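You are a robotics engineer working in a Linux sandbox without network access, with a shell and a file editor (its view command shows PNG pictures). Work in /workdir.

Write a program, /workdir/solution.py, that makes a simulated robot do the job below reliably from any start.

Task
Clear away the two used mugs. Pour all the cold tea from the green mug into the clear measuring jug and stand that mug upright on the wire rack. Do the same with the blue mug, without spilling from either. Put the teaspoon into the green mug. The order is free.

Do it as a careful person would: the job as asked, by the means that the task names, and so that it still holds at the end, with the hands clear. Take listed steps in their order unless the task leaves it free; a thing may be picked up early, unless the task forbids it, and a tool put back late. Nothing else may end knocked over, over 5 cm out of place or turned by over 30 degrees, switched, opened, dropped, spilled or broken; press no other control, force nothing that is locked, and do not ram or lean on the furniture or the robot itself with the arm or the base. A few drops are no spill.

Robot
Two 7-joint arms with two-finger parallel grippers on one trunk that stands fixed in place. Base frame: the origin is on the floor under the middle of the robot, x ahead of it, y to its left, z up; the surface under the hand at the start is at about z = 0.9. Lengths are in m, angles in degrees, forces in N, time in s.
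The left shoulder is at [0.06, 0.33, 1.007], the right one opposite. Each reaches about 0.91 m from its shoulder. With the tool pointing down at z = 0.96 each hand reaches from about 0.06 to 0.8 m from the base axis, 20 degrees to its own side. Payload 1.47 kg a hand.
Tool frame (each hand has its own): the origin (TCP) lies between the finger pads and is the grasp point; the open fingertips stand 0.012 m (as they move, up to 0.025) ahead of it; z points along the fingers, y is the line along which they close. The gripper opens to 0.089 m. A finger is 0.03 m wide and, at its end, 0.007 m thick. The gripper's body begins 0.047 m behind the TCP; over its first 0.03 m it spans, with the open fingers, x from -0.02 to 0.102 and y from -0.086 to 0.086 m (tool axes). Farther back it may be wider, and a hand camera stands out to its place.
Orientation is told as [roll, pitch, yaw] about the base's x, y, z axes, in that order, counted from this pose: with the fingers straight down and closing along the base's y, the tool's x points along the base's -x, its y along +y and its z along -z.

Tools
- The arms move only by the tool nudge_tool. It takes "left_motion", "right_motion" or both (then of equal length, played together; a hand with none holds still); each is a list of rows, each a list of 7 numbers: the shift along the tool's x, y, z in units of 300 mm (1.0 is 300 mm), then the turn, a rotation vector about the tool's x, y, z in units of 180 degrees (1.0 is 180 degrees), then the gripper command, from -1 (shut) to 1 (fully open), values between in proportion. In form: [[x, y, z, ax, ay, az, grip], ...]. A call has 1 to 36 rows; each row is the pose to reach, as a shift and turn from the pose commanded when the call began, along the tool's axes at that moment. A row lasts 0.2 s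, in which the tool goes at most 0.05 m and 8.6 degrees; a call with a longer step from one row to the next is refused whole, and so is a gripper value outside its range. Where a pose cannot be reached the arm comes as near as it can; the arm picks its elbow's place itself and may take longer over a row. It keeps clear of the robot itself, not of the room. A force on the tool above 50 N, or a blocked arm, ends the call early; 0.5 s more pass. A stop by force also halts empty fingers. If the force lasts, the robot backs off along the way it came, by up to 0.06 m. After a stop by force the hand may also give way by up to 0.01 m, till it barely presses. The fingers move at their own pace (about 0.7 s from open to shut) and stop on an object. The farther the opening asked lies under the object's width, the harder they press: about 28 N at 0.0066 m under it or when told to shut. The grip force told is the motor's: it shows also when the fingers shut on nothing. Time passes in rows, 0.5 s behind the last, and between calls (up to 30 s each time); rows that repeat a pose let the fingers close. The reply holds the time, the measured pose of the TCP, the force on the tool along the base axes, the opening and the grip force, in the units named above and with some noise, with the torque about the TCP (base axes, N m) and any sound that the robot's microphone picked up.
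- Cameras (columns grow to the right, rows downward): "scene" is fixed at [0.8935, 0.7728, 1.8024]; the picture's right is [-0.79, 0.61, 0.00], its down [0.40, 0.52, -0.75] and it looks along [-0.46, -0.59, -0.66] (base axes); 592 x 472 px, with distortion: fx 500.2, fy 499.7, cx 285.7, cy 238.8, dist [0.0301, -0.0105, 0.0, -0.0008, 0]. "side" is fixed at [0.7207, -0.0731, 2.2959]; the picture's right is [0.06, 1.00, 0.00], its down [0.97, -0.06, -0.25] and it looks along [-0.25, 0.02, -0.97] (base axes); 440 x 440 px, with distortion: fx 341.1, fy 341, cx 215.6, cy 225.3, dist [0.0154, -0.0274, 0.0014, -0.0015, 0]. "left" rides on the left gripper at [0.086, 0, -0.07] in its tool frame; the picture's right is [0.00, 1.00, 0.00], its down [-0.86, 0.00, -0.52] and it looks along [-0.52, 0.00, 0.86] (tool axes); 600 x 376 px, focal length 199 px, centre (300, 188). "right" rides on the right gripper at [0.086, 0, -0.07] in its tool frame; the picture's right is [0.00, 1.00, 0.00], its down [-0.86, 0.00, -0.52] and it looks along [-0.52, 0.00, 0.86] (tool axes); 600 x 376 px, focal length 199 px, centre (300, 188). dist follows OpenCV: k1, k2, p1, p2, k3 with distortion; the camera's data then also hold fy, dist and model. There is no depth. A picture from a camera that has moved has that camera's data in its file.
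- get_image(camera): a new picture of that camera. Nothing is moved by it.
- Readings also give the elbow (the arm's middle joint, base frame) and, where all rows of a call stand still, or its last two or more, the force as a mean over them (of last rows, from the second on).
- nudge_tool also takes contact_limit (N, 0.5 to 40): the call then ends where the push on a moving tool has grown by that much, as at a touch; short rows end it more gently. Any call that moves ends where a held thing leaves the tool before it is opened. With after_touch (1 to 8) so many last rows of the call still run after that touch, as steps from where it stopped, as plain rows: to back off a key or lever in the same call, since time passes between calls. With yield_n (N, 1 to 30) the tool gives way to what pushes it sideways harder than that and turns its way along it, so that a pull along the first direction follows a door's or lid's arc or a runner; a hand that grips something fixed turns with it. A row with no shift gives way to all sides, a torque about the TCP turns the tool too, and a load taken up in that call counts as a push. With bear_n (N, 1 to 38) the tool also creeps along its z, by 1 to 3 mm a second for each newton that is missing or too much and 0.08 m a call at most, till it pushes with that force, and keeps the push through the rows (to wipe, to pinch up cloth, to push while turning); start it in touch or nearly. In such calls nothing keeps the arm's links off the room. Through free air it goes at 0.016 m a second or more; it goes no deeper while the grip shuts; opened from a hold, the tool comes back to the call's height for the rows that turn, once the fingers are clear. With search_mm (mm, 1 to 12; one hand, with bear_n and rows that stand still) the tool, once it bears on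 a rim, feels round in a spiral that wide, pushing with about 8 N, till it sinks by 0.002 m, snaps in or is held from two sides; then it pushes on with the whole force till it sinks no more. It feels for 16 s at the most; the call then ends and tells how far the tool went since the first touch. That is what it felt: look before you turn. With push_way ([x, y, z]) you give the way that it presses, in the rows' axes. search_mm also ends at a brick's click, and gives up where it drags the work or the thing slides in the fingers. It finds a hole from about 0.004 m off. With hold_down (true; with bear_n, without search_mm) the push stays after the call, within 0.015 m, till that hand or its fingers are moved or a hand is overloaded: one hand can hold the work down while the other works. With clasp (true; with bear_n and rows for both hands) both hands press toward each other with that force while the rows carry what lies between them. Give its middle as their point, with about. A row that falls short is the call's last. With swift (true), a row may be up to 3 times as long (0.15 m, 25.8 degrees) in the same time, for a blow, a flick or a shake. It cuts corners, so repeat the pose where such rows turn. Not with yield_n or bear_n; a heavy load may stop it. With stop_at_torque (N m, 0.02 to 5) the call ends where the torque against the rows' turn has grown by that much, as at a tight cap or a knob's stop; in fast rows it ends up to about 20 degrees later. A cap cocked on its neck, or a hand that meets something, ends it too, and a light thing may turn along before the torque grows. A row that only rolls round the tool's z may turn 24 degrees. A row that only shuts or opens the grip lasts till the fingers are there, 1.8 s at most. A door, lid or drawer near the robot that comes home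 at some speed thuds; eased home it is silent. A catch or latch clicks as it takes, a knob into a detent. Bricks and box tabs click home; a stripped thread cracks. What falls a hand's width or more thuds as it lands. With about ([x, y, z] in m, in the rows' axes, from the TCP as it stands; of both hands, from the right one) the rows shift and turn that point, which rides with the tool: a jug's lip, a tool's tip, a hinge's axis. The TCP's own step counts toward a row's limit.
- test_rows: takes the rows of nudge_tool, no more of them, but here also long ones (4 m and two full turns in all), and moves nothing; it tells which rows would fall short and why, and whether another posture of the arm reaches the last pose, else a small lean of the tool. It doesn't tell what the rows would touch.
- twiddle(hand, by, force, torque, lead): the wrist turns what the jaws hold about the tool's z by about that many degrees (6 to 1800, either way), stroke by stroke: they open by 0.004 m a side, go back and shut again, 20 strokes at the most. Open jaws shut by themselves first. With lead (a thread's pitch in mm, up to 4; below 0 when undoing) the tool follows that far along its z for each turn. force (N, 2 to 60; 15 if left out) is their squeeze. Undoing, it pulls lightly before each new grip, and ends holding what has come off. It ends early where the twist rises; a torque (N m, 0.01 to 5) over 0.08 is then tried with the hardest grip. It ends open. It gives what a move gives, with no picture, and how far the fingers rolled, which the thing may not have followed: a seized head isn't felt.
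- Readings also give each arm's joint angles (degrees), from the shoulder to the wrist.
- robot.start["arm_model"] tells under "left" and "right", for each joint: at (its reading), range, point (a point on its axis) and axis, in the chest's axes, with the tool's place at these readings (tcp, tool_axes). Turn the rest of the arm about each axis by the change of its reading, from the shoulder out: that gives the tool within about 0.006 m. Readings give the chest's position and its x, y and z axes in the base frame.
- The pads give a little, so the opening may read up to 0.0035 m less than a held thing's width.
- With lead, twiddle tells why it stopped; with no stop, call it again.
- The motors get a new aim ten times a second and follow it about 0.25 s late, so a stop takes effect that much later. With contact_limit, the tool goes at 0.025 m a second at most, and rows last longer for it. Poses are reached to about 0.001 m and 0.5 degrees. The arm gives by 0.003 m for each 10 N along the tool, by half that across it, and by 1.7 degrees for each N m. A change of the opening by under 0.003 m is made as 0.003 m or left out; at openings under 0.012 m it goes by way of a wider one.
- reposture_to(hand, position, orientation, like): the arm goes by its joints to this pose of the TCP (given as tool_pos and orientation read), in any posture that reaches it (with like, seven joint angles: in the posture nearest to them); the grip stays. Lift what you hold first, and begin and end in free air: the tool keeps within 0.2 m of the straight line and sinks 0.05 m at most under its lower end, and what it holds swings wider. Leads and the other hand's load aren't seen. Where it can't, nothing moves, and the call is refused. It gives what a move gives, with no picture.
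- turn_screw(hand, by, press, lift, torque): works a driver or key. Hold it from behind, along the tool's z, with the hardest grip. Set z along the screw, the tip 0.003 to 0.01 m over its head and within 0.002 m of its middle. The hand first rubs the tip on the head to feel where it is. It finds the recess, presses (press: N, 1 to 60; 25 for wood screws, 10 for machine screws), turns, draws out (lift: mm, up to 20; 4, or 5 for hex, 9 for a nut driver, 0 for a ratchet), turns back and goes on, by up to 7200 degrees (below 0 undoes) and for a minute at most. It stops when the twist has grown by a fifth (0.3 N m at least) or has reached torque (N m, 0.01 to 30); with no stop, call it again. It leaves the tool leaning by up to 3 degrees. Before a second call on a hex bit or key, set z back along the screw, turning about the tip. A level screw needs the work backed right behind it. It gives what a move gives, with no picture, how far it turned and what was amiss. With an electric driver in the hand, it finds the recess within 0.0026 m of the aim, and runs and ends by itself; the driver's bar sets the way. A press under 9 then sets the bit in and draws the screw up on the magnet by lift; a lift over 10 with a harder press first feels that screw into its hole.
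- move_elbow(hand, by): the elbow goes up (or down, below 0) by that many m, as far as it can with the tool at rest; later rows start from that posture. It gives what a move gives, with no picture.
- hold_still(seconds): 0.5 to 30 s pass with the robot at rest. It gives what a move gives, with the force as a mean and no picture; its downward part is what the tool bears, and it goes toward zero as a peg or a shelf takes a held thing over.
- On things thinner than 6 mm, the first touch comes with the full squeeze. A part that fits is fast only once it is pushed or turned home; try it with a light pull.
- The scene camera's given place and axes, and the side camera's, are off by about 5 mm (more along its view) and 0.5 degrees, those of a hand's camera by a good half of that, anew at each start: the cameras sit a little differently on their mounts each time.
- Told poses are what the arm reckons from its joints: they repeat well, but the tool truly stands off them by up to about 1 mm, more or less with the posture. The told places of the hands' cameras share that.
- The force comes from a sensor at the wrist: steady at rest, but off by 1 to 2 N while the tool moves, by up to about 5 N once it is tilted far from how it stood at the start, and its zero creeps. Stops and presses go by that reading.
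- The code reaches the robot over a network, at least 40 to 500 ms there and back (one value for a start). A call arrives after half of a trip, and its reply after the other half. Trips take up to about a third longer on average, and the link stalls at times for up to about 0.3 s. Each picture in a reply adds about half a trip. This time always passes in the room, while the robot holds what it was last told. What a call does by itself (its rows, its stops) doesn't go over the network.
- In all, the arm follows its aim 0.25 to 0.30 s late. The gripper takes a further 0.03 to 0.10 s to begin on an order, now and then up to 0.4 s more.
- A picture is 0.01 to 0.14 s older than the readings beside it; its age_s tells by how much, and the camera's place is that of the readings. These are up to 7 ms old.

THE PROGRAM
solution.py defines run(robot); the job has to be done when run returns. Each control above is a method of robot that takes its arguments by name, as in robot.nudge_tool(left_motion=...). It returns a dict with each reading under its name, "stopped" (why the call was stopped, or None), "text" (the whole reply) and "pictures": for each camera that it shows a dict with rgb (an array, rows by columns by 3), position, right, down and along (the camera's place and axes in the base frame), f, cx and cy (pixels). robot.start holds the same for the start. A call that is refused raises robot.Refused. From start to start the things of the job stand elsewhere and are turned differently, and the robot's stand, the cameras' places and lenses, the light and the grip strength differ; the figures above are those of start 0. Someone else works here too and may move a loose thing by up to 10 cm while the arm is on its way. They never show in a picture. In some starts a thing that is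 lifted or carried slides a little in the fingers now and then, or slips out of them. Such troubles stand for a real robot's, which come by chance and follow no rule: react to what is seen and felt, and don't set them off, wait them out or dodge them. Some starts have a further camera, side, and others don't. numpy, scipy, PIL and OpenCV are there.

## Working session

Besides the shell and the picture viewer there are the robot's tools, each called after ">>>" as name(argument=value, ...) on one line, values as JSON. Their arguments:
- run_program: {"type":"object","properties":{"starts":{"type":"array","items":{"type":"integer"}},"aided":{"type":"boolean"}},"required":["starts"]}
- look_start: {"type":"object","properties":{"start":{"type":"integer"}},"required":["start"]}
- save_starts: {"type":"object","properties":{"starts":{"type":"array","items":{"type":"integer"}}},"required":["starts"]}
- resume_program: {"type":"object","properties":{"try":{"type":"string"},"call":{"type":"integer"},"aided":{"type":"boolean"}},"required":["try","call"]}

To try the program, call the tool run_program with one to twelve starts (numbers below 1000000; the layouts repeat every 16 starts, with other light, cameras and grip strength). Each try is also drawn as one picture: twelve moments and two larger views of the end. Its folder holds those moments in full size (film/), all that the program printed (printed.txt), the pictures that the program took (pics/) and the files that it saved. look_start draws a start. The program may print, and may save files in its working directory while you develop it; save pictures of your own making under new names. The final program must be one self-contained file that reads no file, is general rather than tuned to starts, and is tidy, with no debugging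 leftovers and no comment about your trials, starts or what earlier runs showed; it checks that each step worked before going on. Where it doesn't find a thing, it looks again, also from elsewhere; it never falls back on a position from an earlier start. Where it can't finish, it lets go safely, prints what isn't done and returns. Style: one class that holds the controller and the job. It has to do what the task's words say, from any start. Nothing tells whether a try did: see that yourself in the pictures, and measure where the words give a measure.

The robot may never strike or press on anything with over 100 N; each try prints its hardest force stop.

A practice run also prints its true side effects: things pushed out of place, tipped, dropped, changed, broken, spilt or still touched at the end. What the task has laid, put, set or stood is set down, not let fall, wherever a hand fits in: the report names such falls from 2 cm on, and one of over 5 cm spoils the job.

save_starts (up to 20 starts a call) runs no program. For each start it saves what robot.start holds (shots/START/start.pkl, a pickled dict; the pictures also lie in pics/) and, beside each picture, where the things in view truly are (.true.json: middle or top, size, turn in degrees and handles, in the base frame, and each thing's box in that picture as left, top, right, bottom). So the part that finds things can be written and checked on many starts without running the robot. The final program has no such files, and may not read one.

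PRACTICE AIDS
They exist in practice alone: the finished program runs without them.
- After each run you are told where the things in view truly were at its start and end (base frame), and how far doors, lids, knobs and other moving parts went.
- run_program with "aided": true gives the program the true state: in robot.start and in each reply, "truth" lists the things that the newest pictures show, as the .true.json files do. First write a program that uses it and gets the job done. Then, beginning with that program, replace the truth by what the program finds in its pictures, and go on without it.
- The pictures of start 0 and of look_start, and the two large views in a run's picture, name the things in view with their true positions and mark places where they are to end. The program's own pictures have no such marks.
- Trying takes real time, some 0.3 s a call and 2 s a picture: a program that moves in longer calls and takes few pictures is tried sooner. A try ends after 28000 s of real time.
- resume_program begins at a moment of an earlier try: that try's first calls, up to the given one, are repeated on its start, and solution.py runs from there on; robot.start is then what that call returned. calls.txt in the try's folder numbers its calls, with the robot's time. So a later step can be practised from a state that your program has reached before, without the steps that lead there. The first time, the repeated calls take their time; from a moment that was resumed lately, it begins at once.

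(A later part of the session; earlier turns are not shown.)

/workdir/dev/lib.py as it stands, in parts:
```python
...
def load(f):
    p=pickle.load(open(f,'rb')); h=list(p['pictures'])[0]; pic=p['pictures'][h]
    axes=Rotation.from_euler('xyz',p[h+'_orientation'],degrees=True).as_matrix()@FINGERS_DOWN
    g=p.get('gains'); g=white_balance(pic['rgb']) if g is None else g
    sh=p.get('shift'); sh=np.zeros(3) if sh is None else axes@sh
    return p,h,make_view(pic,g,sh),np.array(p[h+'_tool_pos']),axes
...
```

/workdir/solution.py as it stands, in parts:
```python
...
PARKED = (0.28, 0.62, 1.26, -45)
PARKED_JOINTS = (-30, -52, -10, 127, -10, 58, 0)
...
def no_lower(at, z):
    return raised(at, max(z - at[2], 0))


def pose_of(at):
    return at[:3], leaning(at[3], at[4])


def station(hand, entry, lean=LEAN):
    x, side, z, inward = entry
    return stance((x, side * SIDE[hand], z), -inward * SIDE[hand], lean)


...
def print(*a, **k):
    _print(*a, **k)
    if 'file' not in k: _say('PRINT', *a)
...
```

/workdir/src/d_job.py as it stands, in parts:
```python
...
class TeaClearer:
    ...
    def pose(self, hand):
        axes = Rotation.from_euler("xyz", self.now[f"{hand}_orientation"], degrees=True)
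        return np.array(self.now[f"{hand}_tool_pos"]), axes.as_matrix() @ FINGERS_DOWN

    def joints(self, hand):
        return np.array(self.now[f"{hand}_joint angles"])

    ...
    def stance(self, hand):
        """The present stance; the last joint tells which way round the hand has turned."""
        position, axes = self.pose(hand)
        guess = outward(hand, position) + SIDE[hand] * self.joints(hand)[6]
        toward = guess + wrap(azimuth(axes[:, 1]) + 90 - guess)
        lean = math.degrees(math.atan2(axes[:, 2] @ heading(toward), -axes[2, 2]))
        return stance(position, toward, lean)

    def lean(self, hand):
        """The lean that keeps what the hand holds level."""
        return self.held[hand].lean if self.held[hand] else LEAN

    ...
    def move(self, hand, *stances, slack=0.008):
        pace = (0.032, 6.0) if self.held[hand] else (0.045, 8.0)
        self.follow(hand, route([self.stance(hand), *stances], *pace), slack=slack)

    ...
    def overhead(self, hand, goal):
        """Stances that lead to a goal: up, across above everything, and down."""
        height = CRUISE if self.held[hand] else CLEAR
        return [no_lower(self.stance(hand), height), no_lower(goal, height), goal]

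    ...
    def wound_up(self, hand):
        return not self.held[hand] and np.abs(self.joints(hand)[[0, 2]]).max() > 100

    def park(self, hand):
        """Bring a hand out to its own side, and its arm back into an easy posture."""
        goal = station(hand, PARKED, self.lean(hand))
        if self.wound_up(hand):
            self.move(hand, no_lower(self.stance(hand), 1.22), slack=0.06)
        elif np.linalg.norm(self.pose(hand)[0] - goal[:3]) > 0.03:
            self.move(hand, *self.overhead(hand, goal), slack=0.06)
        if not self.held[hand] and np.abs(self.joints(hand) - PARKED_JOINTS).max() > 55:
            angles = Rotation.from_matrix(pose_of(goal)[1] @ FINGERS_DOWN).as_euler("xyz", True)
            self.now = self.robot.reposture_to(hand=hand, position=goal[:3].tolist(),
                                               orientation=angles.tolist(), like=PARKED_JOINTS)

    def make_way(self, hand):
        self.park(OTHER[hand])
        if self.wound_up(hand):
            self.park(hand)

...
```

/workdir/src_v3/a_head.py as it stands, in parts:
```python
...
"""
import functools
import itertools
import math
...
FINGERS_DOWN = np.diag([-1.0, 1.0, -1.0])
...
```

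```bash
cd /workdir && sed -n 331,760p src/d_job.py
```

```text
    def approach_mug(self, hand, mug):
        """Bring the open fingers over a mug that is at rest; returns the stance to grip at."""
        for _ in range(4):
            if mug.handle is None:
                raise RuntimeError(f"the {mug.colour} mug's handle is out of sight")
            grasp = self.choose(hand, self.mug_grasps(hand, mug))
            if grasp is None:
                mug.hand = OTHER[hand]
                raise RuntimeError(f"the {hand} hand has no way to the {mug.colour} mug")
            self.travel(hand, raised(grasp, 0.065))
            handle = mug.handle
            if (self.sight_mug(mug, self.look(hand)) and apart(mug.rim, grasp) < 0.008
                    and abs(wrap(mug.handle - handle)) < 10):
                grasp[:2] = mug.rim[:2]
                return grasp
            if self.hover_over(hand, mug) is None:
                break
        raise RuntimeError(f"the {mug.colour} mug has been moved")

    def pick_mug(self, hand, mug):
        grasp = self.approach_mug(hand, mug)
        self.move(hand, raised(grasp, 0.045))
        if self.feel(hand, grasp, 5, 0.005) and self.pose(hand)[0][2] > grasp[2] + 0.005:
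            raise RuntimeError(f"the {hand} hand met something over the {mug.colour} mug")
        seat = fit_seat(self.look(hand), mug.rim, grasp[3], 0)
        if seat is None or apart(seat[0], grasp) > 0.007 or abs(seat[0][2] - mug.rim[2]) > 0.02:
            raise RuntimeError(f"the {mug.colour} mug is not between the fingers")
        position, axes = self.pose(hand)
        # So close, the rim's size shows how far the camera sits off along its view.
        self.camera_shift[hand] += (mug.rim[2] - seat[0][2]) * UP @ axes
        self.set_fingers(hand, 0)
        if not 0.07 < self.width(hand) < 0.085:
            raise RuntimeError(f"the grip on the {mug.colour} mug failed")
        self.held[hand] = SimpleNamespace(
            name=f"{mug.colour} mug", least=0.06, mug=mug, rim=(mug.rim - position) @ axes,
            lean=LEAN, handle=wrap(mug.handle - grasp[3]),
            origin=(mug.rim - MUG_HEIGHT * UP, grasp[3]))
        self.move(hand, raised(grasp, 0.03))
        self.check_seat(hand, self.look(hand))

    def sight_seat(self, hand, view):
        """Update how the held mug sits, as it may have slid; tells whether it was seen."""
        hold, at = self.held[hand], self.stance(hand)
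        position, axes = self.pose(hand)
        seat = fit_seat(view, position + axes @ hold.rim, at[3], hold.lean - at[4])
        if seat is not None:
            hold.rim, hold.lean = (seat[0] - position) @ axes, at[4] + seat[1]
        return seat is not None

    def check_seat(self, hand, view):
        hold = self.held[hand]
        seen = self.sight_seat(hand, view)
        depth = (leaning(0, hold.lean) @ hold.rim)[2]
        if not seen or depth < 0.002 or abs(hold.lean - LEAN) > 20:
            raise RuntimeError(f"the {hold.name} has slid too far in the fingers")

    def pouring_way(self, hand):
        """The hand's azimuth and the side to pour to that the arm can manage, or None."""
        hold = self.held[hand]
        away = -1 if hold.handle > 0 else 1
        sides = (away, -away) if abs(hold.handle) > 90 else (away,)
        tilts = np.linspace(0, FULL_TILT, 15)
        self.make_way(hand)
        for twist, side in itertools.product((0, 20, -20, 40, -40), sides):
            toward = outward(hand, self.jug) + twist * side
            poses = [pouring_pose(hold, self.jug, toward, side, tilt) for tilt in tilts]
            way = self.overhead(hand, stance(poses[0][0], toward, hold.lean))
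            if self.reaches(hand, route([self.stance(hand), *way])[::2] + poses + poses[::-2]):
                return toward, side
        return None

    def tip_over_jug(self, hand, toward, side):
        """Tilt the held mug part way, see that the jug is under it and pour; tells if it did."""
        hold, jug = self.held[hand], self.jug

        def tip(goal, pace, dwell=0):
            axis = self.pose(hand)[1] @ leaning(0, hold.lean).T @ UP
            tilt = math.degrees(math.acos(min(axis[2], 1)))
            tilts = [*np.linspace(tilt, goal, 2 + int(abs(goal - tilt) / pace)), *[goal] * dwell]
            self.follow(hand, [pouring_pose(hold, jug, toward, side, tilt) for tilt in tilts],
                        slack=0.025)

        self.travel(hand, stance(pouring_pose(hold, jug, toward, side, 0)[0], toward, hold.lean))
        try:
            tip(CHECK_TILT, 3.5)
            if not self.sight_jug(self.look(hand), jug, 0.03) or apart(jug, self.jug) > 0.02:
                return False
            jug = self.jug
            tip(FULL_TILT, 2.3, dwell=9)
            return True
        finally:
            tip(0, 3.7)

    def pour(self, hand):
        """Empty the held mug into the jug; tells whether this hand can do that."""
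        hold = self.held[hand]
        for _ in range(3):
            view = self.peer(hand, self.jug, 0.2, 1.18)
            self.check_seat(hand, view)
            if not self.sight_jug(view, self.jug, 0.14):
                self.locate_jug(hand)
            way = self.pouring_way(hand)
            if way is None:
                return False
            if self.tip_over_jug(hand, *way):
                view = self.look(hand)
                self.sight_seat(hand, view)
                position, axes = self.pose(hand)
                rim = position + axes @ hold.rim
                turn = turned(heading(way[0] + 90), hold.lean - self.stance(hand)[4])
                hold.mug.empty = not holds_tea(tipped_view(view, rim, turn), rim)
                if hold.mug.empty:
                    return True
        raise RuntimeError(f"tea is left in the {hold.name}")

    def mug_settings(self, hand, places):
        """Ways to stand the held mug at one of the places, each (cost, foot centre)."""
        hold = self.held[hand]
        posts = self.posts(without=hold.mug)
        for (cost, foot), twist in itertools.product(places, range(-90, 91, 15)):
            toward = outward(hand, foot) + twist
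            at = standing_stance(hold, foot, toward)
            load = (foot + MUG_RADIUS * heading(np.arange(0, 360, 30)),
                    foot + 0.08 * heading(toward + hold.handle))
            yield cost + stance_cost(hand, at, OPEN, posts, load), [at], (foot, toward)

    def set_mug_down(self, hand, foot, toward, leeway=0.015):
        """Lower the held mug till it stands, within a leeway of the place, let go and rise."""
        hold = self.held[hand]
        if apart(self.pose(hand)[0], foot) > 0.03:
            self.travel(hand, raised(standing_stance(hold, foot, toward), 0.04))
            self.sight_seat(hand, self.look(hand))
        at = standing_stance(hold, foot, toward)
        self.move(hand, raised(at, np.clip(self.pose(hand)[0][2] - at[2], 0, leeway)))
        for _ in range(3):
            touched = self.feel(hand, raised(at, -0.014), 3)
            early = self.pose(hand)[0][2] - at[2]
            if not touched or early < 0.006:
                break
        if not touched or early > leeway - 0.001:
            raise RuntimeError(f"the {hold.name} finds no level footing")
        hold.mug.rim, hold.mug.handle = foot + MUG_HEIGHT * UP, toward + hold.handle
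        self.let_go(hand)

    def rack_places(self, mug):
        """Places along the rack's middle: green toward the robot's middle, blue away from it."""
        along = heading(self.rack.angle)
        along = along * (-1 if along[1] * self.rack.centre[1] > 0 else 1)
        across = np.cross(along, UP)
        across = across * np.sign(across[0] or 1)
        wish = 0.09 if mug.colour == "green" else -0.07
        return [(3 * abs(u - wish) + 6 * abs(v - 0.01), self.rack.centre + u * along + v * across)
                for u in np.arange(-0.13, 0.131, 0.02) for v in (-0.02, 0.01, 0.04)]

    def stand_on_rack(self, hand):
        """Stand the held mug on the rack; tells whether this hand can do that."""
        mug = self.held[hand].mug
        costs = [option[0] for option in self.mug_settings(hand, self.rack_places(mug))]
        if hand != nearer_hand(self.rack.centre) and min(costs) > 1.2:
            return False
        view = self.peer(hand, self.rack.centre, 0.25, 1.25)
        self.sight_seat(hand, view)
        if not self.sight_rack(view):
            self.locate_rack(hand)
        for other in self.mugs.values():
            if other.racked:
                self.sight_mug(other, view)
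        setting = self.choose(hand, self.mug_settings(hand, self.rack_places(mug)))
        if setting is not None:
            self.set_mug_down(hand, *setting)
        return setting is not None

    def pass_on(self, hand):
        """Stand the held mug on the worktop where the other hand can take it."""
        hold = self.held[hand]
        posts = self.posts(without=hold.mug)
        for view in self.views(hand):
            options = []
            for cost, foot in bare_places(view, self.free_area(0), 0.055):
                if max(apart(foot, shoulder) for shoulder in SHOULDER.values()) > 0.72:
                    continue
                takes = mug_straddles(OTHER[hand], foot + MUG_HEIGHT * UP, posts, 15)
                for effort, stances, (_, toward) in self.mug_settings(hand, [(cost, foot)]):
                    effort += min(take + handle_cost(toward + hold.handle, at[3])
                                  for take, at in takes)
                    options.append((effort, stances, (foot, toward)))
            setting = self.choose(hand, options)
            if setting is not None:
                self.set_mug_down(hand, *setting)
                hold.mug.hand = OTHER[hand]
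                return
        raise RuntimeError(f"there is no place to pass the {hold.name} on")

    def clear_mug(self, mug):
        """Take the mug a step further; tells whether it stands empty on the rack."""
        mug.racked = False
        view = self.locate_mug(mug)
        mug.empty = mug.empty and (self.spoon_stowed or not holds_tea(view, mug.rim))
        if mug.empty:
            self.sight_rack(view)
            mug.racked = self.on_rack(mug.rim, MUG_RADIUS + 0.01)
        if mug.racked:
            return True
        hand = mug.hand = self.hand_for(mug)
        if hand not in self.camera_shift:
            self.calibrate(hand, mug)
        self.pick_mug(hand, mug)
        if not ((mug.empty or self.pour(hand)) and self.stand_on_rack(hand)):
            self.pass_on(hand)
        return False

    # ---- the spoon

    def sight_spoon(self, view, near, reach, least):
        """The spoon in a close view, as (middle, azimuth of the bowl), or None."""
        score, middle, angle = find_spoon(view, around(near, reach))
        if score < least:
            return None
        angles = [angle + flip + change for flip in (0, 180) for change in range(-6, 7, 2)]
        return find_spoon(view, around(middle, 0.012), 0.001, angles)[1:]

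    def locate_spoon(self, hand, last):
        """Find the spoon and look at it from above; returns it and the view."""
        lookouts = (LOOKOUTS[1], LOOKOUTS[0], *LOOKOUTS[2:])
        searched = (find_spoon(view, WORK_AREA)[:2] for view in self.views(hand, lookouts))
        for score, place in itertools.chain([] if last is None else [(1, last)], searched):
            if score > 0.55:
                looker = hand if apart(place, SHOULDER[hand]) < 0.75 else OTHER[hand]
                view = self.peer(looker, place, 0.06, CRUISE)
                spoon = self.sight_spoon(view, place, 0.13, 0.66)
                if spoon is not None:
                    return spoon, view
        raise RuntimeError("the teaspoon was not found")

    def leaning_pinch(self, hand, middle, angle):
        """The pinch from which the spoon can be hung bowl down, as an option."""
        at = spoon_pinch(middle, angle, facing(hand, middle, angle), LEAN)
        return stance_cost(hand, at, SPOON_GAP, self.posts()), [at], at

    def pick_spoon(self, hand, spoon, grasp):
        self.make_way(hand)
        self.opening[hand] = SPOON_GAP
        self.travel(hand, raised(grasp, 0.07))
        seen = self.sight_spoon(self.look(hand), spoon[0], 0.03, 0.42)
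        if seen is None or apart(seen[0], spoon[0]) > 0.015 or abs(wrap(seen[1] - spoon[1])) > 12:
            raise RuntimeError("the teaspoon is not where it was seen")
        grasp = spoon_pinch(*seen, grasp[3] + wrap(seen[1] - spoon[1]), grasp[4])
        self.move(hand, raised(grasp, 0.035), raised(grasp, 0.018))
        for _ in range(2):
            self.feel(hand, raised(grasp, -0.006), 2, 0.002)
            if self.pose(hand)[0][2] < grasp[2] + 0.003:
                break
        else:
            raise RuntimeError("the fingers met something over the teaspoon")
        self.move(hand, raised(self.stance(hand), 0.0008))
        self.set_fingers(hand, 0)
        if not 0.0035 < self.width(hand) < 0.012:
            raise RuntimeError("the grip on the teaspoon failed")
        position, axes = self.pose(hand)
        self.held[hand] = SimpleNamespace(
            name="teaspoon", least=0.0015, mug=None, lean=grasp[4], origin=self.stance(hand),
            tip=(seen[0] + SPOON_HALF * heading(seen[1]) - position) @ axes)
        self.move(hand, raised(self.stance(hand), 0.018))

    def lay_spoon(self, hand, at):
        if apart(self.pose(hand)[0], at) > 0.01:
            self.travel(hand, raised(at, 0.025))
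        self.feel(hand, raised(at, 0.001), 2)
        self.let_go(hand)

    def spoon_targets(self, taker, spoon, view):
        """Bare places for the spoon that suit a hand's leaning pinch: (cost, middle, azimuth)."""
        middle, angle = spoon
        outline = middle + np.linspace(-SPOON_HALF, SPOON_HALF, 8)[:, None] * heading(angle)
        targets = []
        for (cost, place), twist in itertools.product(
                bare_places(view, self.free_area(0.01), 0.075, outline), range(-60, 61, 20)):
            bowl = outward(taker, place) + twist
            effort, _, at = self.leaning_pinch(taker, place, bowl)
            cost += effort + self.aversion(taker, at) + 2 * apart(place, middle)
            targets += [(cost, place, bowl)] if cost < math.inf else []
        return sorted(targets, key=lambda target: target[0])[:40]

    def spoon_shifts(self, hand, spoon, targets):
        """Ways to pinch the spoon and bring it to a target, low over the worktop if that is free.

        Where room is short the fingers may come in askew: the spoon swings round as they shut.
        """
        (middle, angle), posts = spoon, self.posts()
        for flip, (lean, skew) in itertools.product((0, 180), SPOON_PINCHES):
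            pinch = spoon_pinch(middle, angle, facing(hand, middle, angle + flip + skew), lean)
            first = stance_cost(hand, pinch, SPOON_GAP, posts) + lean / 100 + abs(skew) / 30
            first += strain(hand, no_lower(pinch, CLEAR))
            for cost, place, bowl in targets if first < math.inf else ():
                goal = spoon_pinch(place, bowl, facing(hand, place, bowl + flip), lean)
                costs = [stance_cost(hand, at, SPOON_GAP, posts)
                         for at in np.linspace(pinch, goal, 6)[1:]]
                effort, height = min((max(costs), 0), (costs[-1] + 2, CLEAR))
                carry = [no_lower(raised(at, 0.018), height) for at in (pinch, goal)]
                way = [pinch, *carry, goal, no_lower(goal, CLEAR)]
                yield first + cost + effort, way, (pinch, carry, goal, place)

    def turn_spoon(self, taker, spoon, first_view):
        """Bring the spoon to where a hand can take it leaning; returns its new place."""
        for view in itertools.chain([first_view], self.views(taker, LOOKOUTS[:2])):
            targets = self.spoon_targets(taker, spoon, view)
            options = {hand: list(self.spoon_shifts(hand, spoon, targets)) for hand in HANDS}
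            for hand in sorted(HANDS, key=lambda hand: min(
                    (option[0] for option in options[hand]), default=math.inf)):
                chosen = self.choose(hand, options[hand])
                if chosen is not None:
                    pinch, carry, goal, place = chosen
                    self.pick_spoon(hand, spoon, pinch)
                    self.move(hand, *carry, raised(goal, 0.018))
                    self.lay_spoon(hand, goal)
                    return place
        raise RuntimeError("neither hand has a way to the teaspoon")

    def spoon_entries(self, hand, mug):
        """Ways to lower the held spoon, bowl first, to the bottom of a mug."""
        hold, posts = self.held[hand], self.posts(without=mug)
        for twist in range(-120, 121, 15):
            toward = outward(hand, mug.rim) + twist
            tip = leaning(toward, SPOON_LEAN) @ hold.tip
            way = [stance(mug.rim + ahead * heading(toward) + height * UP - tip, toward, SPOON_LEAN)
                   for ahead, height in ((0, 0.07), (0.003, 0.01), (0.014, 0.004 - MUG_DEPTH))]
            yield strain(hand, way[0]) + stance_cost(hand, way[-1], SPOON_GAP, posts), way, way

    def put_spoon_in(self, hand, mug):
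        for _ in range(3):
            way = self.choose(hand, self.spoon_entries(hand, mug))
            if way is None:
                raise RuntimeError(f"there is no way into the {mug.colour} mug")
            above, mouth, bottom = way
            self.travel(hand, above)
            aim = mug.rim
            if not self.sight_mug(mug, self.look(hand)):
                break
            if apart(aim, mug.rim) < 0.008:
                self.move(hand, mouth)
                for _ in range(2):
                    self.feel(hand, bottom, 2, 0.0045)
                    if self.pose(hand)[0][2] < bottom[2] + 0.02:
                        self.let_go(hand)
                        return
                raise RuntimeError("the teaspoon didn't reach the mug's bottom")
        raise RuntimeError(f"the {mug.colour} mug is not where it was seen")

    def stow_spoon(self):
        """Take the spoon a step further; tells whether it is in the green mug."""
        mug, place = self.mugs["green"], None
        if mug.rim is None:
            self.locate_mug(mug)
        hand = mug.hand = nearer_hand(mug.rim)
        self.spoon_stowed = edges_inside(self.locate_mug(mug), mug.rim) > 0.14
        if self.spoon_stowed:
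            return True
        if hand not in self.camera_shift:
            self.calibrate(hand, mug)
        for _ in range(3):
            spoon, view = self.locate_spoon(hand, place)
            grasp = self.choose(hand, [self.leaning_pinch(hand, *spoon)])
            if grasp is not None:
                self.pick_spoon(hand, spoon, grasp)
                self.put_spoon_in(hand, mug)
                break
            place = self.turn_spoon(hand, spoon, view)
        return False

    # ---- the job

    def put_back(self, hand):
        """Set what the hand holds down where it was taken from."""
        hold = self.held[hand]
        if hold.mug is None:
            self.lay_spoon(hand, hold.origin)
        else:
            self.set_mug_down(hand, *hold.origin, leeway=0.04)

    def recover(self):
        """After a failed step: leave both hands empty, open and out of the way."""
        for hand in sorted(HANDS, key=lambda hand: self.pose(hand)[0][2]):
            if self.held[hand]:
                self.put_back(hand)
            elif self.pose(hand)[0][2] < CLEAR or self.opening[hand] < OPEN:
                self.let_go(hand)

    def persist(self, step, *arguments, tries=10):
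        """Repeat a step till it tells that it is done, or the same trouble keeps coming."""
        troubles = []
        for _ in range(tries):
            self.choice = None
            try:
                self.recover()
                if step(*arguments) is not False:
                    return True
            except (RuntimeError, self.robot.Refused) as trouble:
                print(f"Trouble: {trouble}")
                self.shunned += [self.choice] if self.choice else []
                troubles.append(str(trouble))
                if troubles.count(troubles[-1]) == 4:
                    break
        return False

    def work(self):
        self.persist(self.unfold, tries=1)
        if self.persist(self.survey, tries=3):
            for mug in self.mugs.values():
                self.persist(self.clear_mug, mug)
            if self.mugs["green"].racked:
                self.persist(self.stow_spoon)
            for mug in self.mugs.values():
                if mug.racked:  # see that it still stands there
                    self.persist(self.clear_mug, mug)
        for hand in HANDS:
            self.persist(self.park, hand, tries=3)
        undone = [f"the {mug.colour} mug is not " + ("on the rack" if mug.empty else "emptied")
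                  for mug in self.mugs.values() if not mug.racked]
        undone += [] if self.spoon_stowed else ["the teaspoon is not in the green mug"]
        print("Not done: " + "; ".join(undone) if undone else "Done.")


def run(robot):
    TeaClearer(robot).work()
```

```bash
cd /workdir && cat dev/scramble.py build.sh; cat runs/017_start58/printed.txt | head -40
```

```text
# ======== development only: first rearrange the things, to get layouts beyond the given ones
def _scramble(j, rng):
    j.unfold(); j.survey()
    for m in j.mugs.values(): j.locate_mug(m)
    front = min(j.nearest_x, j.jug[0] - 0.24)
    spoon, view = j.locate_spoon('right', None)
    def tryit(fn):
        try: fn()
        except RuntimeError as e: _say('SCRAMBLE', e); _print('scramble:', e)
        j.recover()
    def places(hand, area, radius, ignored=()):
        out = []
        for e in (LOOKOUTS[0], LOOKOUTS[1]):
            j.travel(hand, station(hand, e, j.lean(hand)))
            out += [p for c, p in bare_places(j.look(hand), np.array(area), radius, ignored) if not j.on_rack(p, -radius)]
        return out
    def move_jug():
        for hand in rng.permutation(HANDS):
            opts = []
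            for _ in range(400):
                p = np.array([rng.uniform(front + .06, j.jug[0] - 0.09), rng.uniform(-0.15, 0.2), TABLE])
                t0 = outward(hand, j.jug) + rng.uniform(-110, 110); t1 = outward(hand, p) + rng.uniform(-110, 110); s = rng.choice([90, -90])
                if abs(wrap(t0 + s - 180)) < 25 or abs(wrap(t0 + s)) < 40 or j.on_rack(p, -0.11): continue
                a = stance(j.jug + 0.057 * heading(t0 + s) - 0.02 * UP, t0, 0); b = stance(at_height(p, JUG_RIM) + 0.057 * heading(t1 + s) - 0.02 * UP, t1, 0)
                mid = stance(at_height(p, JUG_RIM) + 0.057 * heading(t0 + s) + 0.005 * UP, t0, 0)
                if min(apart(q, m.rim) for q in np.linspace(j.jug, p, 8) for m in j.mugs.values()) < 0.17 or apart(p, spoon[0]) < 0.135: continue
                opts.append((rng.random() - abs(t1 - t0) / 60 + .2 * (strain(hand, a) + strain(hand, b)), [a, mid, raised(b, .02)], (a, mid, b, p)))
            c = j.choose(hand, opts)
            if c is not None: break
        if c is None: return
        a, mid, b, p = c
        j.opening[hand] = 0.04; j.travel(hand, raised(a, 0.06)); j.move(hand, a); j.set_fingers(hand, 0)
        j.follow(hand, route([j.stance(hand), raised(a, .025), mid, raised(b, .025)], 0.015, 4)); j.feel(hand, raised(b, -0.01), 3)
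        j.set_fingers(hand, 0.04); j.move(hand, raised(b, 0.1)); j.opening[hand] = OPEN; j.jug = at_height(p, JUG_RIM)
    def move_mug(m):
        j.locate_mug(m); hand = nearer_hand(m.rim); m.hand = hand
        if hand not in j.camera_shift: j.calibrate(hand, m)
        cand = places(hand, [[front - .02, -0.28], [0.6, 0.52]], 0.06)
        j.pick_mug(hand, m)
        pick = [(3 * rng.random(), p) for p in cand if apart(p, j.jug) > 0.165]
        opts = [(3 * rng.random() + 0.15 * c, w, r) for c, w, r in j.mug_settings(hand, pick) if c < 9]
        s = j.choose(hand, opts)
        if s is not None: j.set_mug_down(hand, *s)
    def move_spoon():
        spoon, view = j.locate_spoon('right', None)
        outline = spoon[0] + np.linspace(-SPOON_HALF, SPOON_HALF, 8)[:, None] * heading(spoon[1])
        cand = places('right', [[front - .03, -0.25], [0.6, 0.1]], 0.07, outline) + places('left', [[front - .03, 0.0], [0.6, 0.5]], 0.07, outline)
        targets = [(0, cand[rng.integers(len(cand))], rng.uniform(-180, 180)) for _ in range(30)]
        for hand in rng.permutation(HANDS):
            opts = [(3 * rng.random() + 0.1 * c, w, r) for c, w, r in j.spoon_shifts(hand, spoon, targets) if c < 9]
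            c = j.choose(hand, opts)
            if c is not None:
                j.pick_spoon(hand, spoon, c[0]); j.move(hand, *c[1], raised(c[2], 0.018)); j.lay_spoon(hand, c[2]); return
    steps = [lambda m=m: move_mug(m) for m in j.mugs.values()] + [move_spoon]
    if rng.random() < JUG_SHARE: tryit(move_jug)
    for i in rng.permutation(len(steps)): tryit(steps[i])
    for hand in HANDS: j.park(hand)
JUG_SHARE = 0.7
def run(robot):
    spy = _Spy(robot); spy.job = TeaClearer(spy)
    rng = np.random.default_rng(int(robot.start['pictures']['left']['rgb'].sum()))
    try: _scramble(spy.job, rng)
    except RuntimeError as e: _print('scramble gave up:', e); spy.job.recover()
    spy.start = spy.now
    r = robot.get_image(camera='scene')
    from PIL import Image; Image.fromarray(r['pictures']['scene']['rgb']).save('scrambled.png')
    _say('SCRAMBLED', spy.n, [(t['name'], t.get('centre'), t.get('yaw')) for t in r.get('truth', [])])
    spy.job = TeaClearer(spy); spy.job.work()
#!/bin/bash
cd /workdir
cat src/a_head.py src/b_vision.py src/c_plan.py src/d_job.py > solution.py
[ "$1" = final ] || cat dev/wrap.py >> solution.py
[ "$1" = scramble ] && cat dev/scramble.py >> solution.py
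python3 -c "import runpy; runpy.run_path('solution.py')"
Trouble: the jug was not found
Trouble: the jug was not found
Trouble: the jug was not found
Trouble: the jug was not found
Trouble: the jug was not found
Trouble: the jug was not found
Trouble: the jug was not found
Trouble: the right hand fell short of its goal
Trouble: the jug was not found
Trouble: the jug was not found
Not done: the blue mug is not emptied; the green mug is not emptied; the teaspoon is not in the green mug
```

```bash
cd /workdir && cat runs/017_start52/printed.txt; grep -n -i -B8 -A8 "no way there" runs/017_start52/log.txt | cut -c1-260 | head -60; cat dev/wrap.py
```

```text
scramble: the teaspoon is not where it was seen
Trouble: it found no way there; nothing moved
Trouble: the grip on the teaspoon failed
Done.
210-138 235.4 left park<make_way<travel [0.2798, 0.6204, 1.2592] q [-33, -50, -12, 127, -11, 57, 2] F [0.9, 2.0, 2.0] w 0.0887  
211-139 240.8 left travel<hover_over<locate_mug [0.4053, -0.3033, 1.1479] q [-79, -26, 129, 82, 34, 38, -20] F [-2.6, -2.2, -0.3] w 0.0887  
212-140   shot 47 left hover_over<locate_mug<clear_mug 
213-       fit_rim [[0.433, -0.3607, 1.013], 0.0392, 0.9722]
214-       find_handle 120.0
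215-       holds_tea False
216-       find_rack [0.7936, [0.43, -0.43, 0.918], -84.0]
217-141 242.8 left park<make_way<travel [0.4058, -0.3029, 1.2201] q [-83, -28, 127, 68, 34, 50, -16] F [-2.3, -2.0, -0.5] w 0.0887  
218:142 reposture_to REFUSED it found no way there; nothing moved ['park', 'make_way', 'travel', 'hover_over', 'locate_mug', 'clear_mug']
219:PRINT Trouble: it found no way there; nothing moved
220-143 244.1 left park<make_way<travel [0.4054, -0.3031, 1.2199] q [-83, -28, 127, 68, 34, 50, -16] F [-2.5, -2.2, -0.5] w 0.0887  
221-144 247.6 left park<make_way<travel [0.28, 0.6202, 1.2598] q [-33, -50, -12, 127, -11, 57, 2] F [1.1, 2.1, 2.1] w 0.0887  
222-145 251.0 right travel<hover_over<locate_mug [0.4143, -0.1198, 1.149] q [-26, -60, 35, 140, 58, 58, -42] F [0.3, 0.0, -0.6] w 0.0887  
223-146   shot 48 right hover_over<locate_mug<clear_mug 
224-       fit_rim [[0.4128, -0.1155, 0.995], 0.0393, 1.0]
225-       find_handle 180.0
226-147 253.1 right travel<hover_over<calibrate [0.4124, -0.1154, 1.1509] q [-37, -73, 47, 134, 47, 61, 0] F [0.1, 0.0, -0.2] w 0.0887  
227-148   shot 49 right hover_over<calibrate<clear_mug 


# ======== development logging only
import pickle as _pk, sys as _sys, time as _time
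_log = open('log.txt', 'w')
def _say(*a): print(*a, file=_log, flush=True)
def _f(x):
    if isinstance(x, np.ndarray): return np.round(x, 4).tolist() if x.size < 10 else 'arr'
    if isinstance(x, (float, np.floating)): return round(float(x), 4)
    if isinstance(x, (tuple, list)): return [_f(y) for y in x] if len(x) < 6 else 'list'
    if isinstance(x, SimpleNamespace): return getattr(x, 'colour', 'ns')
    if callable(x): return 'fn'
    return x
def _trace(name):
    fn = globals()[name]
    def g(*a, **k):
        r = fn(*a, **k)
        if _sys._getframe(1).f_code.co_name != 'fit_seat': _say('      ', name, _f(r))
        return r
    globals()[name] = g
for _n in ('find_mug', 'fit_rim', 'find_handle', 'holds_tea', 'edges_inside', 'find_jug', 'find_rack', 'find_spoon', 'fit_seat'):
    if _n in globals(): _trace(_n)
class _Spy:
    def __init__(s, robot):
        s.r = robot; s.start = robot.start; s.Refused = robot.Refused; s.n = 0; s.k = 0; s.now = robot.start; s.job = None
    def __getattr__(s, name):
        def call(**k):
            s.n += 1
            who = []; fr = _sys._getframe(1)
            while fr:
                if isinstance(fr.f_locals.get('self'), TeaClearer) and fr.f_code.co_name not in ('look', 'follow', 'move', 'persist', 'work', 'g', '<genexpr>'): who.append(fr.f_code.co_name)
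                fr = fr.f_back
            try: r = getattr(s.r, name)(**k)
            except s.Refused as e:
                _say(s.n, name, 'REFUSED', e, who); raise
            if name == 'get_image':
                s.k += 1
                j = s.job; h = k['camera']
                _pk.dump({**s.now, **r, 'gains': j.gains.get(h), 'shift': j.camera_shift.get(h), 'held': j.held.get(h)}, open(f"shot_{s.k:03d}_{h}_{'-'.join(who[:2])}.pkl", 'wb'))
                tr = [(t['name'][:3], t['centre'], t['yaw'], t['tilt']) for t in r.get('truth', []) if t['name'] in ('mug', 'teaspoon') and t['centre'][2] > 0.97]
                _say(s.n, f'  shot {s.k}', h, '<'.join(who[:3]), tr or '')
            elif name == 'test_rows':
                _say(s.n, '  test', r['text'][:150])
            else:
                s.now = r
                h = k.get('hand') or ('left' if 'left_motion' in k else 'right')
                _say(s.n, r['t'], h, '<'.join(who[:3]), r[h + '_tool_pos'], 'q', [round(x) for x in r[h + '_joint angles']], 'F', r[h + '_wrist_force'], 'w', r[h + '_grip_width'], (r['stopped'] or '').replace('the force on the tool changed by as much as was asked','TOUCH').split(';')[0][:80], [l for l in r['text'].split('\n') if 'sound' in l or 'heard' in l] or '')
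            return r
        return call
_print = print
def print(*a, **k):
    _print(*a, **k)
    if 'file' not in k: _say('PRINT', *a)
def run(robot):
    spy = _Spy(robot); spy.job = TeaClearer(spy); spy.job.work()
    _say('shift', _f(list(spy.job.camera_shift.values())))
```

```bash
cd /workdir && tail -5 runs/017_start62/log.txt | cut -c1-600; cat runs/017_start62/printed.txt; ls runs/017_start62 | tail -12
```

```text
       fit_rim [[0.4671, -0.5233, 1.013], 0.0388, 0.7917]
       find_handle 195.0
       find_rack [0.5445, [0.454, -0.494, 0.918], -87.0]
249 482.1 right park [0.2793, -0.622, 1.2593] q [-26, -51, -16, 127, -17, 59, 7] F [-0.5, 0.0, 0.2] w 0.0887  
PRINT Done.
Done.
shot_065_right_hover_over-locate_mug.pkl
shot_066_right_hover_over-locate_mug.pkl
shot_067_right_views-locate_spoon.pkl
shot_068_right_peer-locate_spoon.pkl
shot_069_left_pick_spoon-turn_spoon.pkl
shot_070_right_peer-locate_spoon.pkl
shot_071_right_pick_spoon-stow_spoon.pkl
shot_072_right_put_spoon_in-stow_spoon.pkl
shot_073_right_hover_over-locate_mug.pkl
shot_074_left_hover_over-locate_mug.pkl
shot_075_right_hover_over-locate_mug.pkl
solution.py
```

```bash
cd /workdir && python3 - <<'E'
import pickle,glob
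for f in sorted(glob.glob('runs/017_start62/shot_07*.pkl')):
    d=pickle.load(open(f,'rb'))
    print(f.split('/')[-1],[(t['name'],t['centre'],t['tilt']) for t in d.get('truth',[]) if t['name'] in('mug','teaspoon','cooling rack')])
E
cp src/d_job.py /tmp/d_job_before.py
python3 - <<'E'
p='/workdir/src/d_job.py'
s=open(p).read()
old=s[s.index("    def park(self, hand):"):s.index("    def make_way(self, hand):")]
new='''    def unwind(self, hand, goal):
        """Go to a stance by the joints, into an easy posture, if the arm finds a way."""
        angles = Rotation.from_matrix(pose_of(goal)[1] @ FINGERS_DOWN).as_euler("xyz", True)
        with contextlib.suppress(self.robot.Refused):
            self.now = self.robot.reposture_to(hand=hand, position=goal[:3].tolist(),
                                               orientation=angles.tolist(), like=PARKED_JOINTS)

    def park(self, hand):
        """Bring a hand out to its own side, and its arm back into an easy posture."""
        goal = station(hand, PARKED, self.lean(hand))
        if self.wound_up(hand):
            self.move(hand, no_lower(self.stance(hand), 1.22), slack=0.06)
            self.unwind(hand, goal)
        if np.linalg.norm(self.pose(hand)[0] - goal[:3]) > 0.03:
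            self.move(hand, *self.overhead(hand, goal), slack=0.06)
        if not self.held[hand] and np.abs(self.joints(hand) - PARKED_JOINTS).max() > 55:
            self.unwind(hand, goal)

'''
s=s.replace(old,new)
open(p,'w').write(s)
p='/workdir/src/a_head.py'
s=open(p).read()
s=s.replace("import functools\n","import contextlib\nimport functools\n")
open(p,'w').write(s)
E
./build.sh final && python3 -m pyflakes solution.py 2>&1 | head; awk 'length>100' solution.py | wc -l; wc -l solution.py
```

```text
shot_070_right_peer-locate_spoon.pkl [('mug', [0.45, -0.527, 0.966], 0), ('mug', [0.472, -0.37, 0.965], 0), ('teaspoon', [0.454, 0.148, 0.906], 1)]
shot_071_right_pick_spoon-stow_spoon.pkl [('mug', [0.45, -0.527, 0.966], 0), ('mug', [0.472, -0.37, 0.965], 0), ('teaspoon', [0.454, 0.148, 0.906], 1)]
shot_072_right_put_spoon_in-stow_spoon.pkl [('mug', [0.45, -0.527, 0.966], 0), ('mug', [0.472, -0.37, 0.965], 0), ('teaspoon', [0.442, -0.513, 1.146], 69), ('cooling rack', [0.451, -0.49, 0.909], 0)]
shot_073_right_hover_over-locate_mug.pkl [('mug', [0.45, -0.527, 0.966], 0), ('mug', [0.472, -0.37, 0.965], 0), ('teaspoon', [0.459, -0.52, 0.981], 56), ('cooling rack', [0.451, -0.49, 0.909], 0)]
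shot_074_left_hover_over-locate_mug.pkl [('mug', [0.45, -0.527, 0.966], 0), ('mug', [0.472, -0.37, 0.965], 0), ('teaspoon', [0.459, -0.52, 0.981], 56), ('cooling rack', [0.451, -0.49, 0.909], 0)]
shot_075_right_hover_over-locate_mug.pkl [('mug', [0.45, -0.527, 0.966], 0), ('mug', [0.472, -0.37, 0.965], 0), ('teaspoon', [0.459, -0.52, 0.981], 56), ('cooling rack', [0.451, -0.49, 0.909], 0)]
python3.13: No module named pyflakes
0
1290 solution.py
```

```bash
cd /workdir && python3 - <<'E'
import ast,re,collections
src=open('solution.py').read()
t=ast.parse(src)
names=[]
for n in ast.walk(t):
    if isinstance(n,(ast.FunctionDef,ast.ClassDef)): names.append(n.name)
for n in t.body:
    if isinstance(n,ast.Assign):
        for tg in n.targets:
            for x in ast.walk(tg):
                if isinstance(x,ast.Name): names.append(x.id)
    if isinstance(n,(ast.Import,ast.ImportFrom)):
        names+= [a.name for a in n.names]
for n in names:
    if len(re.findall(r'\b'+re.escape(n)+r'\b',src))<2: print('unused',n)
# unused locals
for f in ast.walk(t):
    if isinstance(f,ast.FunctionDef):
        st={x.id for x in ast.walk(f) if isinstance(x,ast.Name) and isinstance(x.ctx,ast.Store)}|{a.arg for a in f.args.args}
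        ld={x.id for x in ast.walk(f) if isinstance(x,ast.Name) and isinstance(x.ctx,ast.Load)}
        u=st-ld-{'_','self'}
        if u: print(f.name,u)
print(re.findall(r'open\(|truth|pickle|start \d|trial',src))
E
cp -r src src_v4
```

```text
unused __init__
unused numpy
[]
```

>>> run_program(starts=[64,65,66,67,68,69,70,71])

```text
start 64: the program ran to its end; ended at 266 s after 145 calls; force stops 0; side effects: none; picture: runs/018_start64/film.png
truly, at the start (base frame, m): mug middle [0.403, 0.49, 0.947], turned 137.0 degrees; measuring jug middle [0.665, 0.02, 0.972], turned 0.0 degrees; rack top [0.538, -0.573, 0.918], turned 90.0 degrees; mug middle [0.477, -0.102, 0.947], turned 90.0 degrees; teaspoon middle [0.487, 0.141, 0.906], turned -167.0 degrees
truly, at the end (base frame, m): mug middle [0.537, -0.476, 0.965], turned 157.0 degrees; measuring jug middle [0.665, 0.02, 0.972], turned 0.0 degrees; rack top [0.538, -0.573, 0.918], turned 90.0 degrees; mug middle [0.562, -0.645, 0.965], turned -9.0 degrees; teaspoon middle [0.54, -0.496, 0.986], turned 43.0 degrees; cooling rack middle [0.538, -0.573, 0.909], turned 90.0 degrees
truly, parts that move: right cupboard drawer slides from 0 (shut) to 475 (open) mm: 0 at the start, 0 to 0 on the way, 0 at the end; kitchen scale tare button slides from 0 (shut) to 2 (open) mm: -0 at the start, -0 to -0 on the way, -0 at the end; top drawer slides from 0 (shut) to 475 (open) mm: 0 at the start, 0 to 0 on the way, 0 at the end
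Done.

start 65: the program ran to its end; ended at 220 s after 123 calls; force stops 0; side effects: none; picture: runs/018_start65/film.png
truly, at the start (base frame, m): mug middle [0.465, 0.337, 0.947], turned -19.0 degrees; measuring jug middle [0.665, 0.07, 0.972], turned 0.0 degrees; rack top [0.5, -0.35, 0.918], turned -90.0 degrees; mug middle [0.396, -0.066, 0.947], turned 168.0 degrees; teaspoon middle [0.521, 0.078, 0.906], turned 73.0 degrees
truly, at the end (base frame, m): mug middle [0.524, -0.276, 0.965], turned -40.0 degrees; measuring jug middle [0.665, 0.07, 0.972], turned 0.0 degrees; rack top [0.5, -0.35, 0.918], turned -90.0 degrees; mug middle [0.499, -0.407, 0.965], turned 135.0 degrees; teaspoon middle [0.493, -0.267, 0.986], turned 8.0 degrees
truly, parts that move: right cupboard drawer slides from 0 (shut) to 475 (open) mm: 0 at the start, 0 to 0 on the way, 0 at the end; top drawer slides from 0 (shut) to 475 (open) mm: 0 at the start, 0 to 0 on the way, 0 at the end
Trouble: the grip on the teaspoon failed
Done.

start 66: the program ran to its end; ended at 247 s after 124 calls; force stops 0; side effects: none; picture: runs/018_start66/film.png
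truly, at the start (base frame, m): mug middle [0.356, 0.403, 0.947], turned -179.0 degrees; measuring jug middle [0.615, 0.07, 0.972], turned 0.0 degrees; rack top [0.45, -0.35, 0.918], turned -90.0 degrees; mug middle [0.455, -0.044, 0.947], turned 76.0 degrees; teaspoon middle [0.393, 0.13, 0.906], turned -142.0 degrees
truly, at the end (base frame, m): mug middle [0.445, -0.252, 0.965], turned 150.0 degrees; measuring jug middle [0.615, 0.07, 0.972], turned 0.0 degrees; rack top [0.45, -0.35, 0.918], turned -90.0 degrees; mug middle [0.475, -0.409, 0.965], turned 38.0 degrees; teaspoon middle [0.443, -0.265, 0.986], turned 10.0 degrees
truly, parts that move: right cupboard drawer slides from 0 (shut) to 475 (open) mm: 0 at the start, 0 to 0 on the way, 0 at the end; top drawer slides from 0 (shut) to 475 (open) mm: 0 at the start, 0 to 0 on the way, 0 at the end
Done.

start 67: the program ran to its end; ended at 237 s after 122 calls; force stops 0; side effects: none; picture: runs/018_start67/film.png
truly, at the start (base frame, m): mug middle [0.402, 0.42, 0.947], turned -94.0 degrees; measuring jug middle [0.665, 0.07, 0.972], turned 0.0 degrees; rack top [0.479, -0.345, 0.918], turned 86.0 degrees; mug middle [0.444, -0.01, 0.947], turned 82.0 degrees; teaspoon middle [0.373, 0.171, 0.906], turned -95.0 degrees
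truly, at the end (base frame, m): mug middle [0.488, -0.242, 0.965], turned 130.0 degrees; measuring jug middle [0.665, 0.07, 0.972], turned 0.0 degrees; rack top [0.479, -0.345, 0.918], turned 86.0 degrees; mug middle [0.492, -0.431, 0.965], turned -48.0 degrees; teaspoon middle [0.482, -0.258, 0.986], turned 9.0 degrees
truly, parts that move: right cupboard drawer slides from 0 (shut) to 475 (open) mm: 0 at the start, 0 to 0 on the way, 0 at the end; top drawer slides from 0 (shut) to 475 (open) mm: 0 at the start, 0 to 0 on the way, 0 at the end; left middle cupboard door turns from 0 (shut) to 108 (open) degrees: 0 at the start, 0 to 0 on the way, 0 at the end; second drawer slides from 0 (shut) to 475 (open) mm: 0 at the start, 0 to 0 on the way, 0 at the end
Done.

start 68: the program ran to its end; ended at 260 s after 139 calls; force stops 0; side effects: none; picture: runs/018_start68/film.png
truly, at the start (base frame, m): mug middle [0.435, 0.266, 0.947], turned 123.0 degrees; measuring jug middle [0.615, -0.03, 0.972], turned 0.0 degrees; rack top [0.43, -0.429, 0.918], turned -83.0 degrees; mug middle [0.361, -0.067, 0.947], turned 62.0 degrees; teaspoon middle [0.419, 0.106, 0.906], turned 158.0 degrees
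truly, at the end (base frame, m): mug middle [0.423, -0.328, 0.965], turned 130.0 degrees; measuring jug middle [0.615, -0.03, 0.972], turned 0.0 degrees; rack top [0.43, -0.429, 0.918], turned -83.0 degrees; mug middle [0.44, -0.512, 0.965], turned -101.0 degrees; teaspoon middle [0.416, -0.341, 0.986], turned -2.0 degrees; cooling rack middle [0.43, -0.429, 0.909], turned -83.0 degrees
truly, parts that move: right cupboard drawer slides from 0 (shut) to 475 (open) mm: 0 at the start, 0 to 0 on the way, 0 at the end; top drawer slides from 0 (shut) to 475 (open) mm: 0 at the start, 0 to 0 on the way, 0 at the end
Trouble: the grip on the teaspoon failed
Done.

start 69: the program ran to its end; ended at 289 s after 155 calls; force stops 0; side effects: none; picture: runs/018_start69/film.png
truly, at the start (base frame, m): mug middle [0.393, 0.42, 0.947], turned 174.0 degrees; measuring jug middle [0.665, 0.07, 0.972], turned 0.0 degrees; rack top [0.488, -0.523, 0.918], turned 72.0 degrees; mug middle [0.476, -0.117, 0.947], turned -21.0 degrees; teaspoon middle [0.552, 0.224, 0.906], turned 89.0 degrees
truly, at the end (base frame, m): mug middle [0.511, -0.427, 0.965], turned 135.0 degrees; measuring jug middle [0.665, 0.07, 0.972], turned 0.0 degrees; rack top [0.488, -0.523, 0.918], turned 72.0 degrees; mug middle [0.491, -0.598, 0.965], turned -23.0 degrees; teaspoon middle [0.506, -0.435, 0.986], turned -14.0 degrees; cooling rack middle [0.488, -0.523, 0.909], turned 72.0 degrees
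truly, parts that move: right cupboard drawer slides from 0 (shut) to 475 (open) mm: 0 at the start, 0 to 0 on the way, 0 at the end; kitchen scale tare button slides from 0 (shut) to 2 (open) mm: -0 at the start, -0 to -0 on the way, -0 at the end; top drawer slides from 0 (shut) to 475 (open) mm: 0 at the start, 0 to 0 on the way, 0 at the end
Done.

start 70: the program ran to its end; ended at 287 s after 149 calls; force stops 0; side effects: none; picture: runs/018_start70/film.png
truly, at the start (base frame, m): mug middle [0.403, 0.468, 0.947], turned 28.0 degrees; measuring jug middle [0.615, 0.02, 0.972], turned 0.0 degrees; rack top [0.449, -0.604, 0.918], turned 67.0 degrees; mug middle [0.414, -0.12, 0.947], turned -86.0 degrees; teaspoon middle [0.361, -0.002, 0.906], turned -157.0 degrees
truly, at the end (base frame, m): mug middle [0.484, -0.507, 0.965], turned 119.0 degrees; measuring jug middle [0.615, 0.02, 0.972], turned 0.0 degrees; rack top [0.449, -0.604, 0.918], turned 67.0 degrees; mug middle [0.421, -0.662, 0.965], turned 147.0 degrees; teaspoon middle [0.477, -0.515, 0.986], turned -23.0 degrees; cooling rack middle [0.449, -0.604, 0.909], turned 67.0 degrees
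truly, parts that move: right cupboard drawer slides from 0 (shut) to 475 (open) mm: 0 at the start, 0 to 0 on the way, 0 at the end; kitchen scale tare button slides from 0 (shut) to 2 (open) mm: -0 at the start, -0 to -0 on the way, -0 at the end; top drawer slides from 0 (shut) to 475 (open) mm: 0 at the start, 0 to 0 on the way, 0 at the end; left middle cupboard door turns from 0 (shut) to 108 (open) degrees: 0 at the start, 0 to 0 on the way, 0 at the end
Done.

start 71: the program ran to its end; ended at 281 s after 141 calls; force stops 0; side effects: none; picture: runs/018_start71/film.png
truly, at the start (base frame, m): mug middle [0.486, 0.206, 0.947], turned 38.0 degrees; measuring jug middle [0.715, 0.02, 0.972], turned 0.0 degrees; rack top [0.512, -0.422, 0.918], turned 92.0 degrees; mug middle [0.513, -0.126, 0.947], turned -179.0 degrees; teaspoon middle [0.467, 0.051, 0.906], turned 147.0 degrees; cooling rack middle [0.512, -0.422, 0.909], turned 92.0 degrees
truly, at the end (base frame, m): mug middle [0.533, -0.302, 0.965], turned -37.0 degrees; measuring jug middle [0.715, 0.02, 0.972], turned 0.0 degrees; rack top [0.512, -0.422, 0.918], turned 92.0 degrees; mug middle [0.511, -0.488, 0.965], turned 169.0 degrees; teaspoon middle [0.5, -0.293, 0.986], turned 5.0 degrees
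truly, parts that move: right cupboard drawer slides from 0 (shut) to 475 (open) mm: 0 at the start, 0 to 0 on the way, 0 at the end; top drawer slides from 0 (shut) to 475 (open) mm: 0 at the start, 0 to 0 on the way, 0 at the end; left middle cupboard door turns from 0 (shut) to 108 (open) degrees: 0 at the start, 0 to 0 on the way, 0 at the end
Trouble: the green mug has slid too far in the fingers
Done.
```

View /workdir/runs/018_start71/film.png

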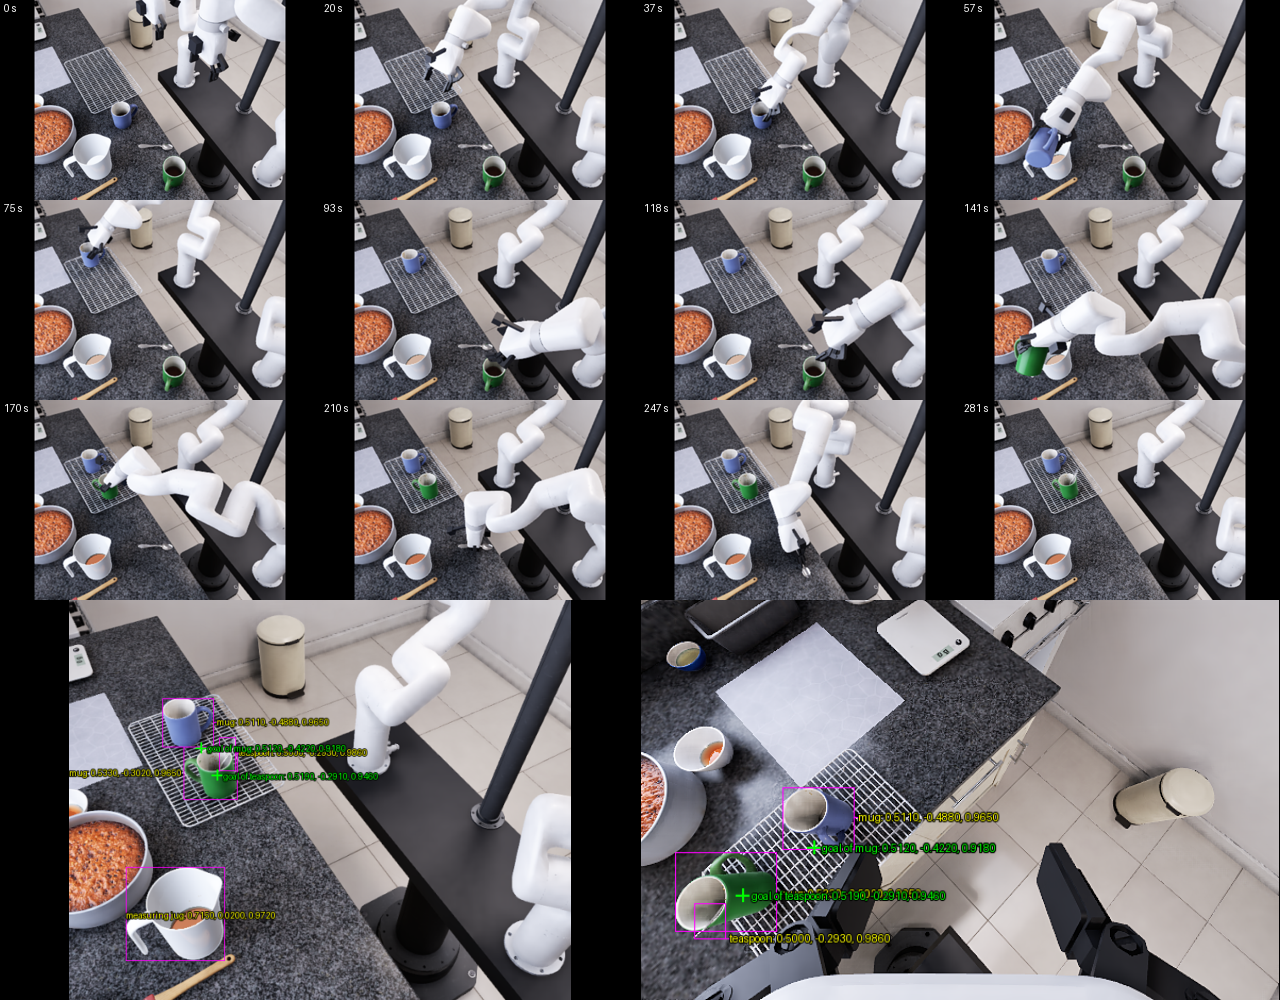

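```bash
cd /workdir && for s in 64 71; do ls runs/018_start$s runs/018_start$s/film; ls runs/018_start$s/pics | grep png | tail -8; done
```

```text
runs/018_start64:
calls.txt
film
film.png
pics
printed.txt
solution.py

runs/018_start64/film:
00_0s.png
01_21s.png
02_37s.png
03_58s.png
04_73s.png
05_93s.png
06_110s.png
07_135s.png
08_165s.png
09_195s.png
10_235s.png
11_266s.png
131_right.png
136_left.png
150_right.png
153_right.png
162_right.png
171_right.png
173_right.png
175_right.png
runs/018_start71:
calls.txt
film
film.png
pics
printed.txt
solution.py

runs/018_start71/film:
00_0s.png
01_20s.png
02_37s.png
03_57s.png
04_75s.png
05_93s.png
06_118s.png
07_141s.png
08_170s.png
09_210s.png
10_247s.png
11_281s.png
127_right.png
132_left.png
146_right.png
150_right.png
159_right.png
168_right.png
170_right.png
173_right.png
```

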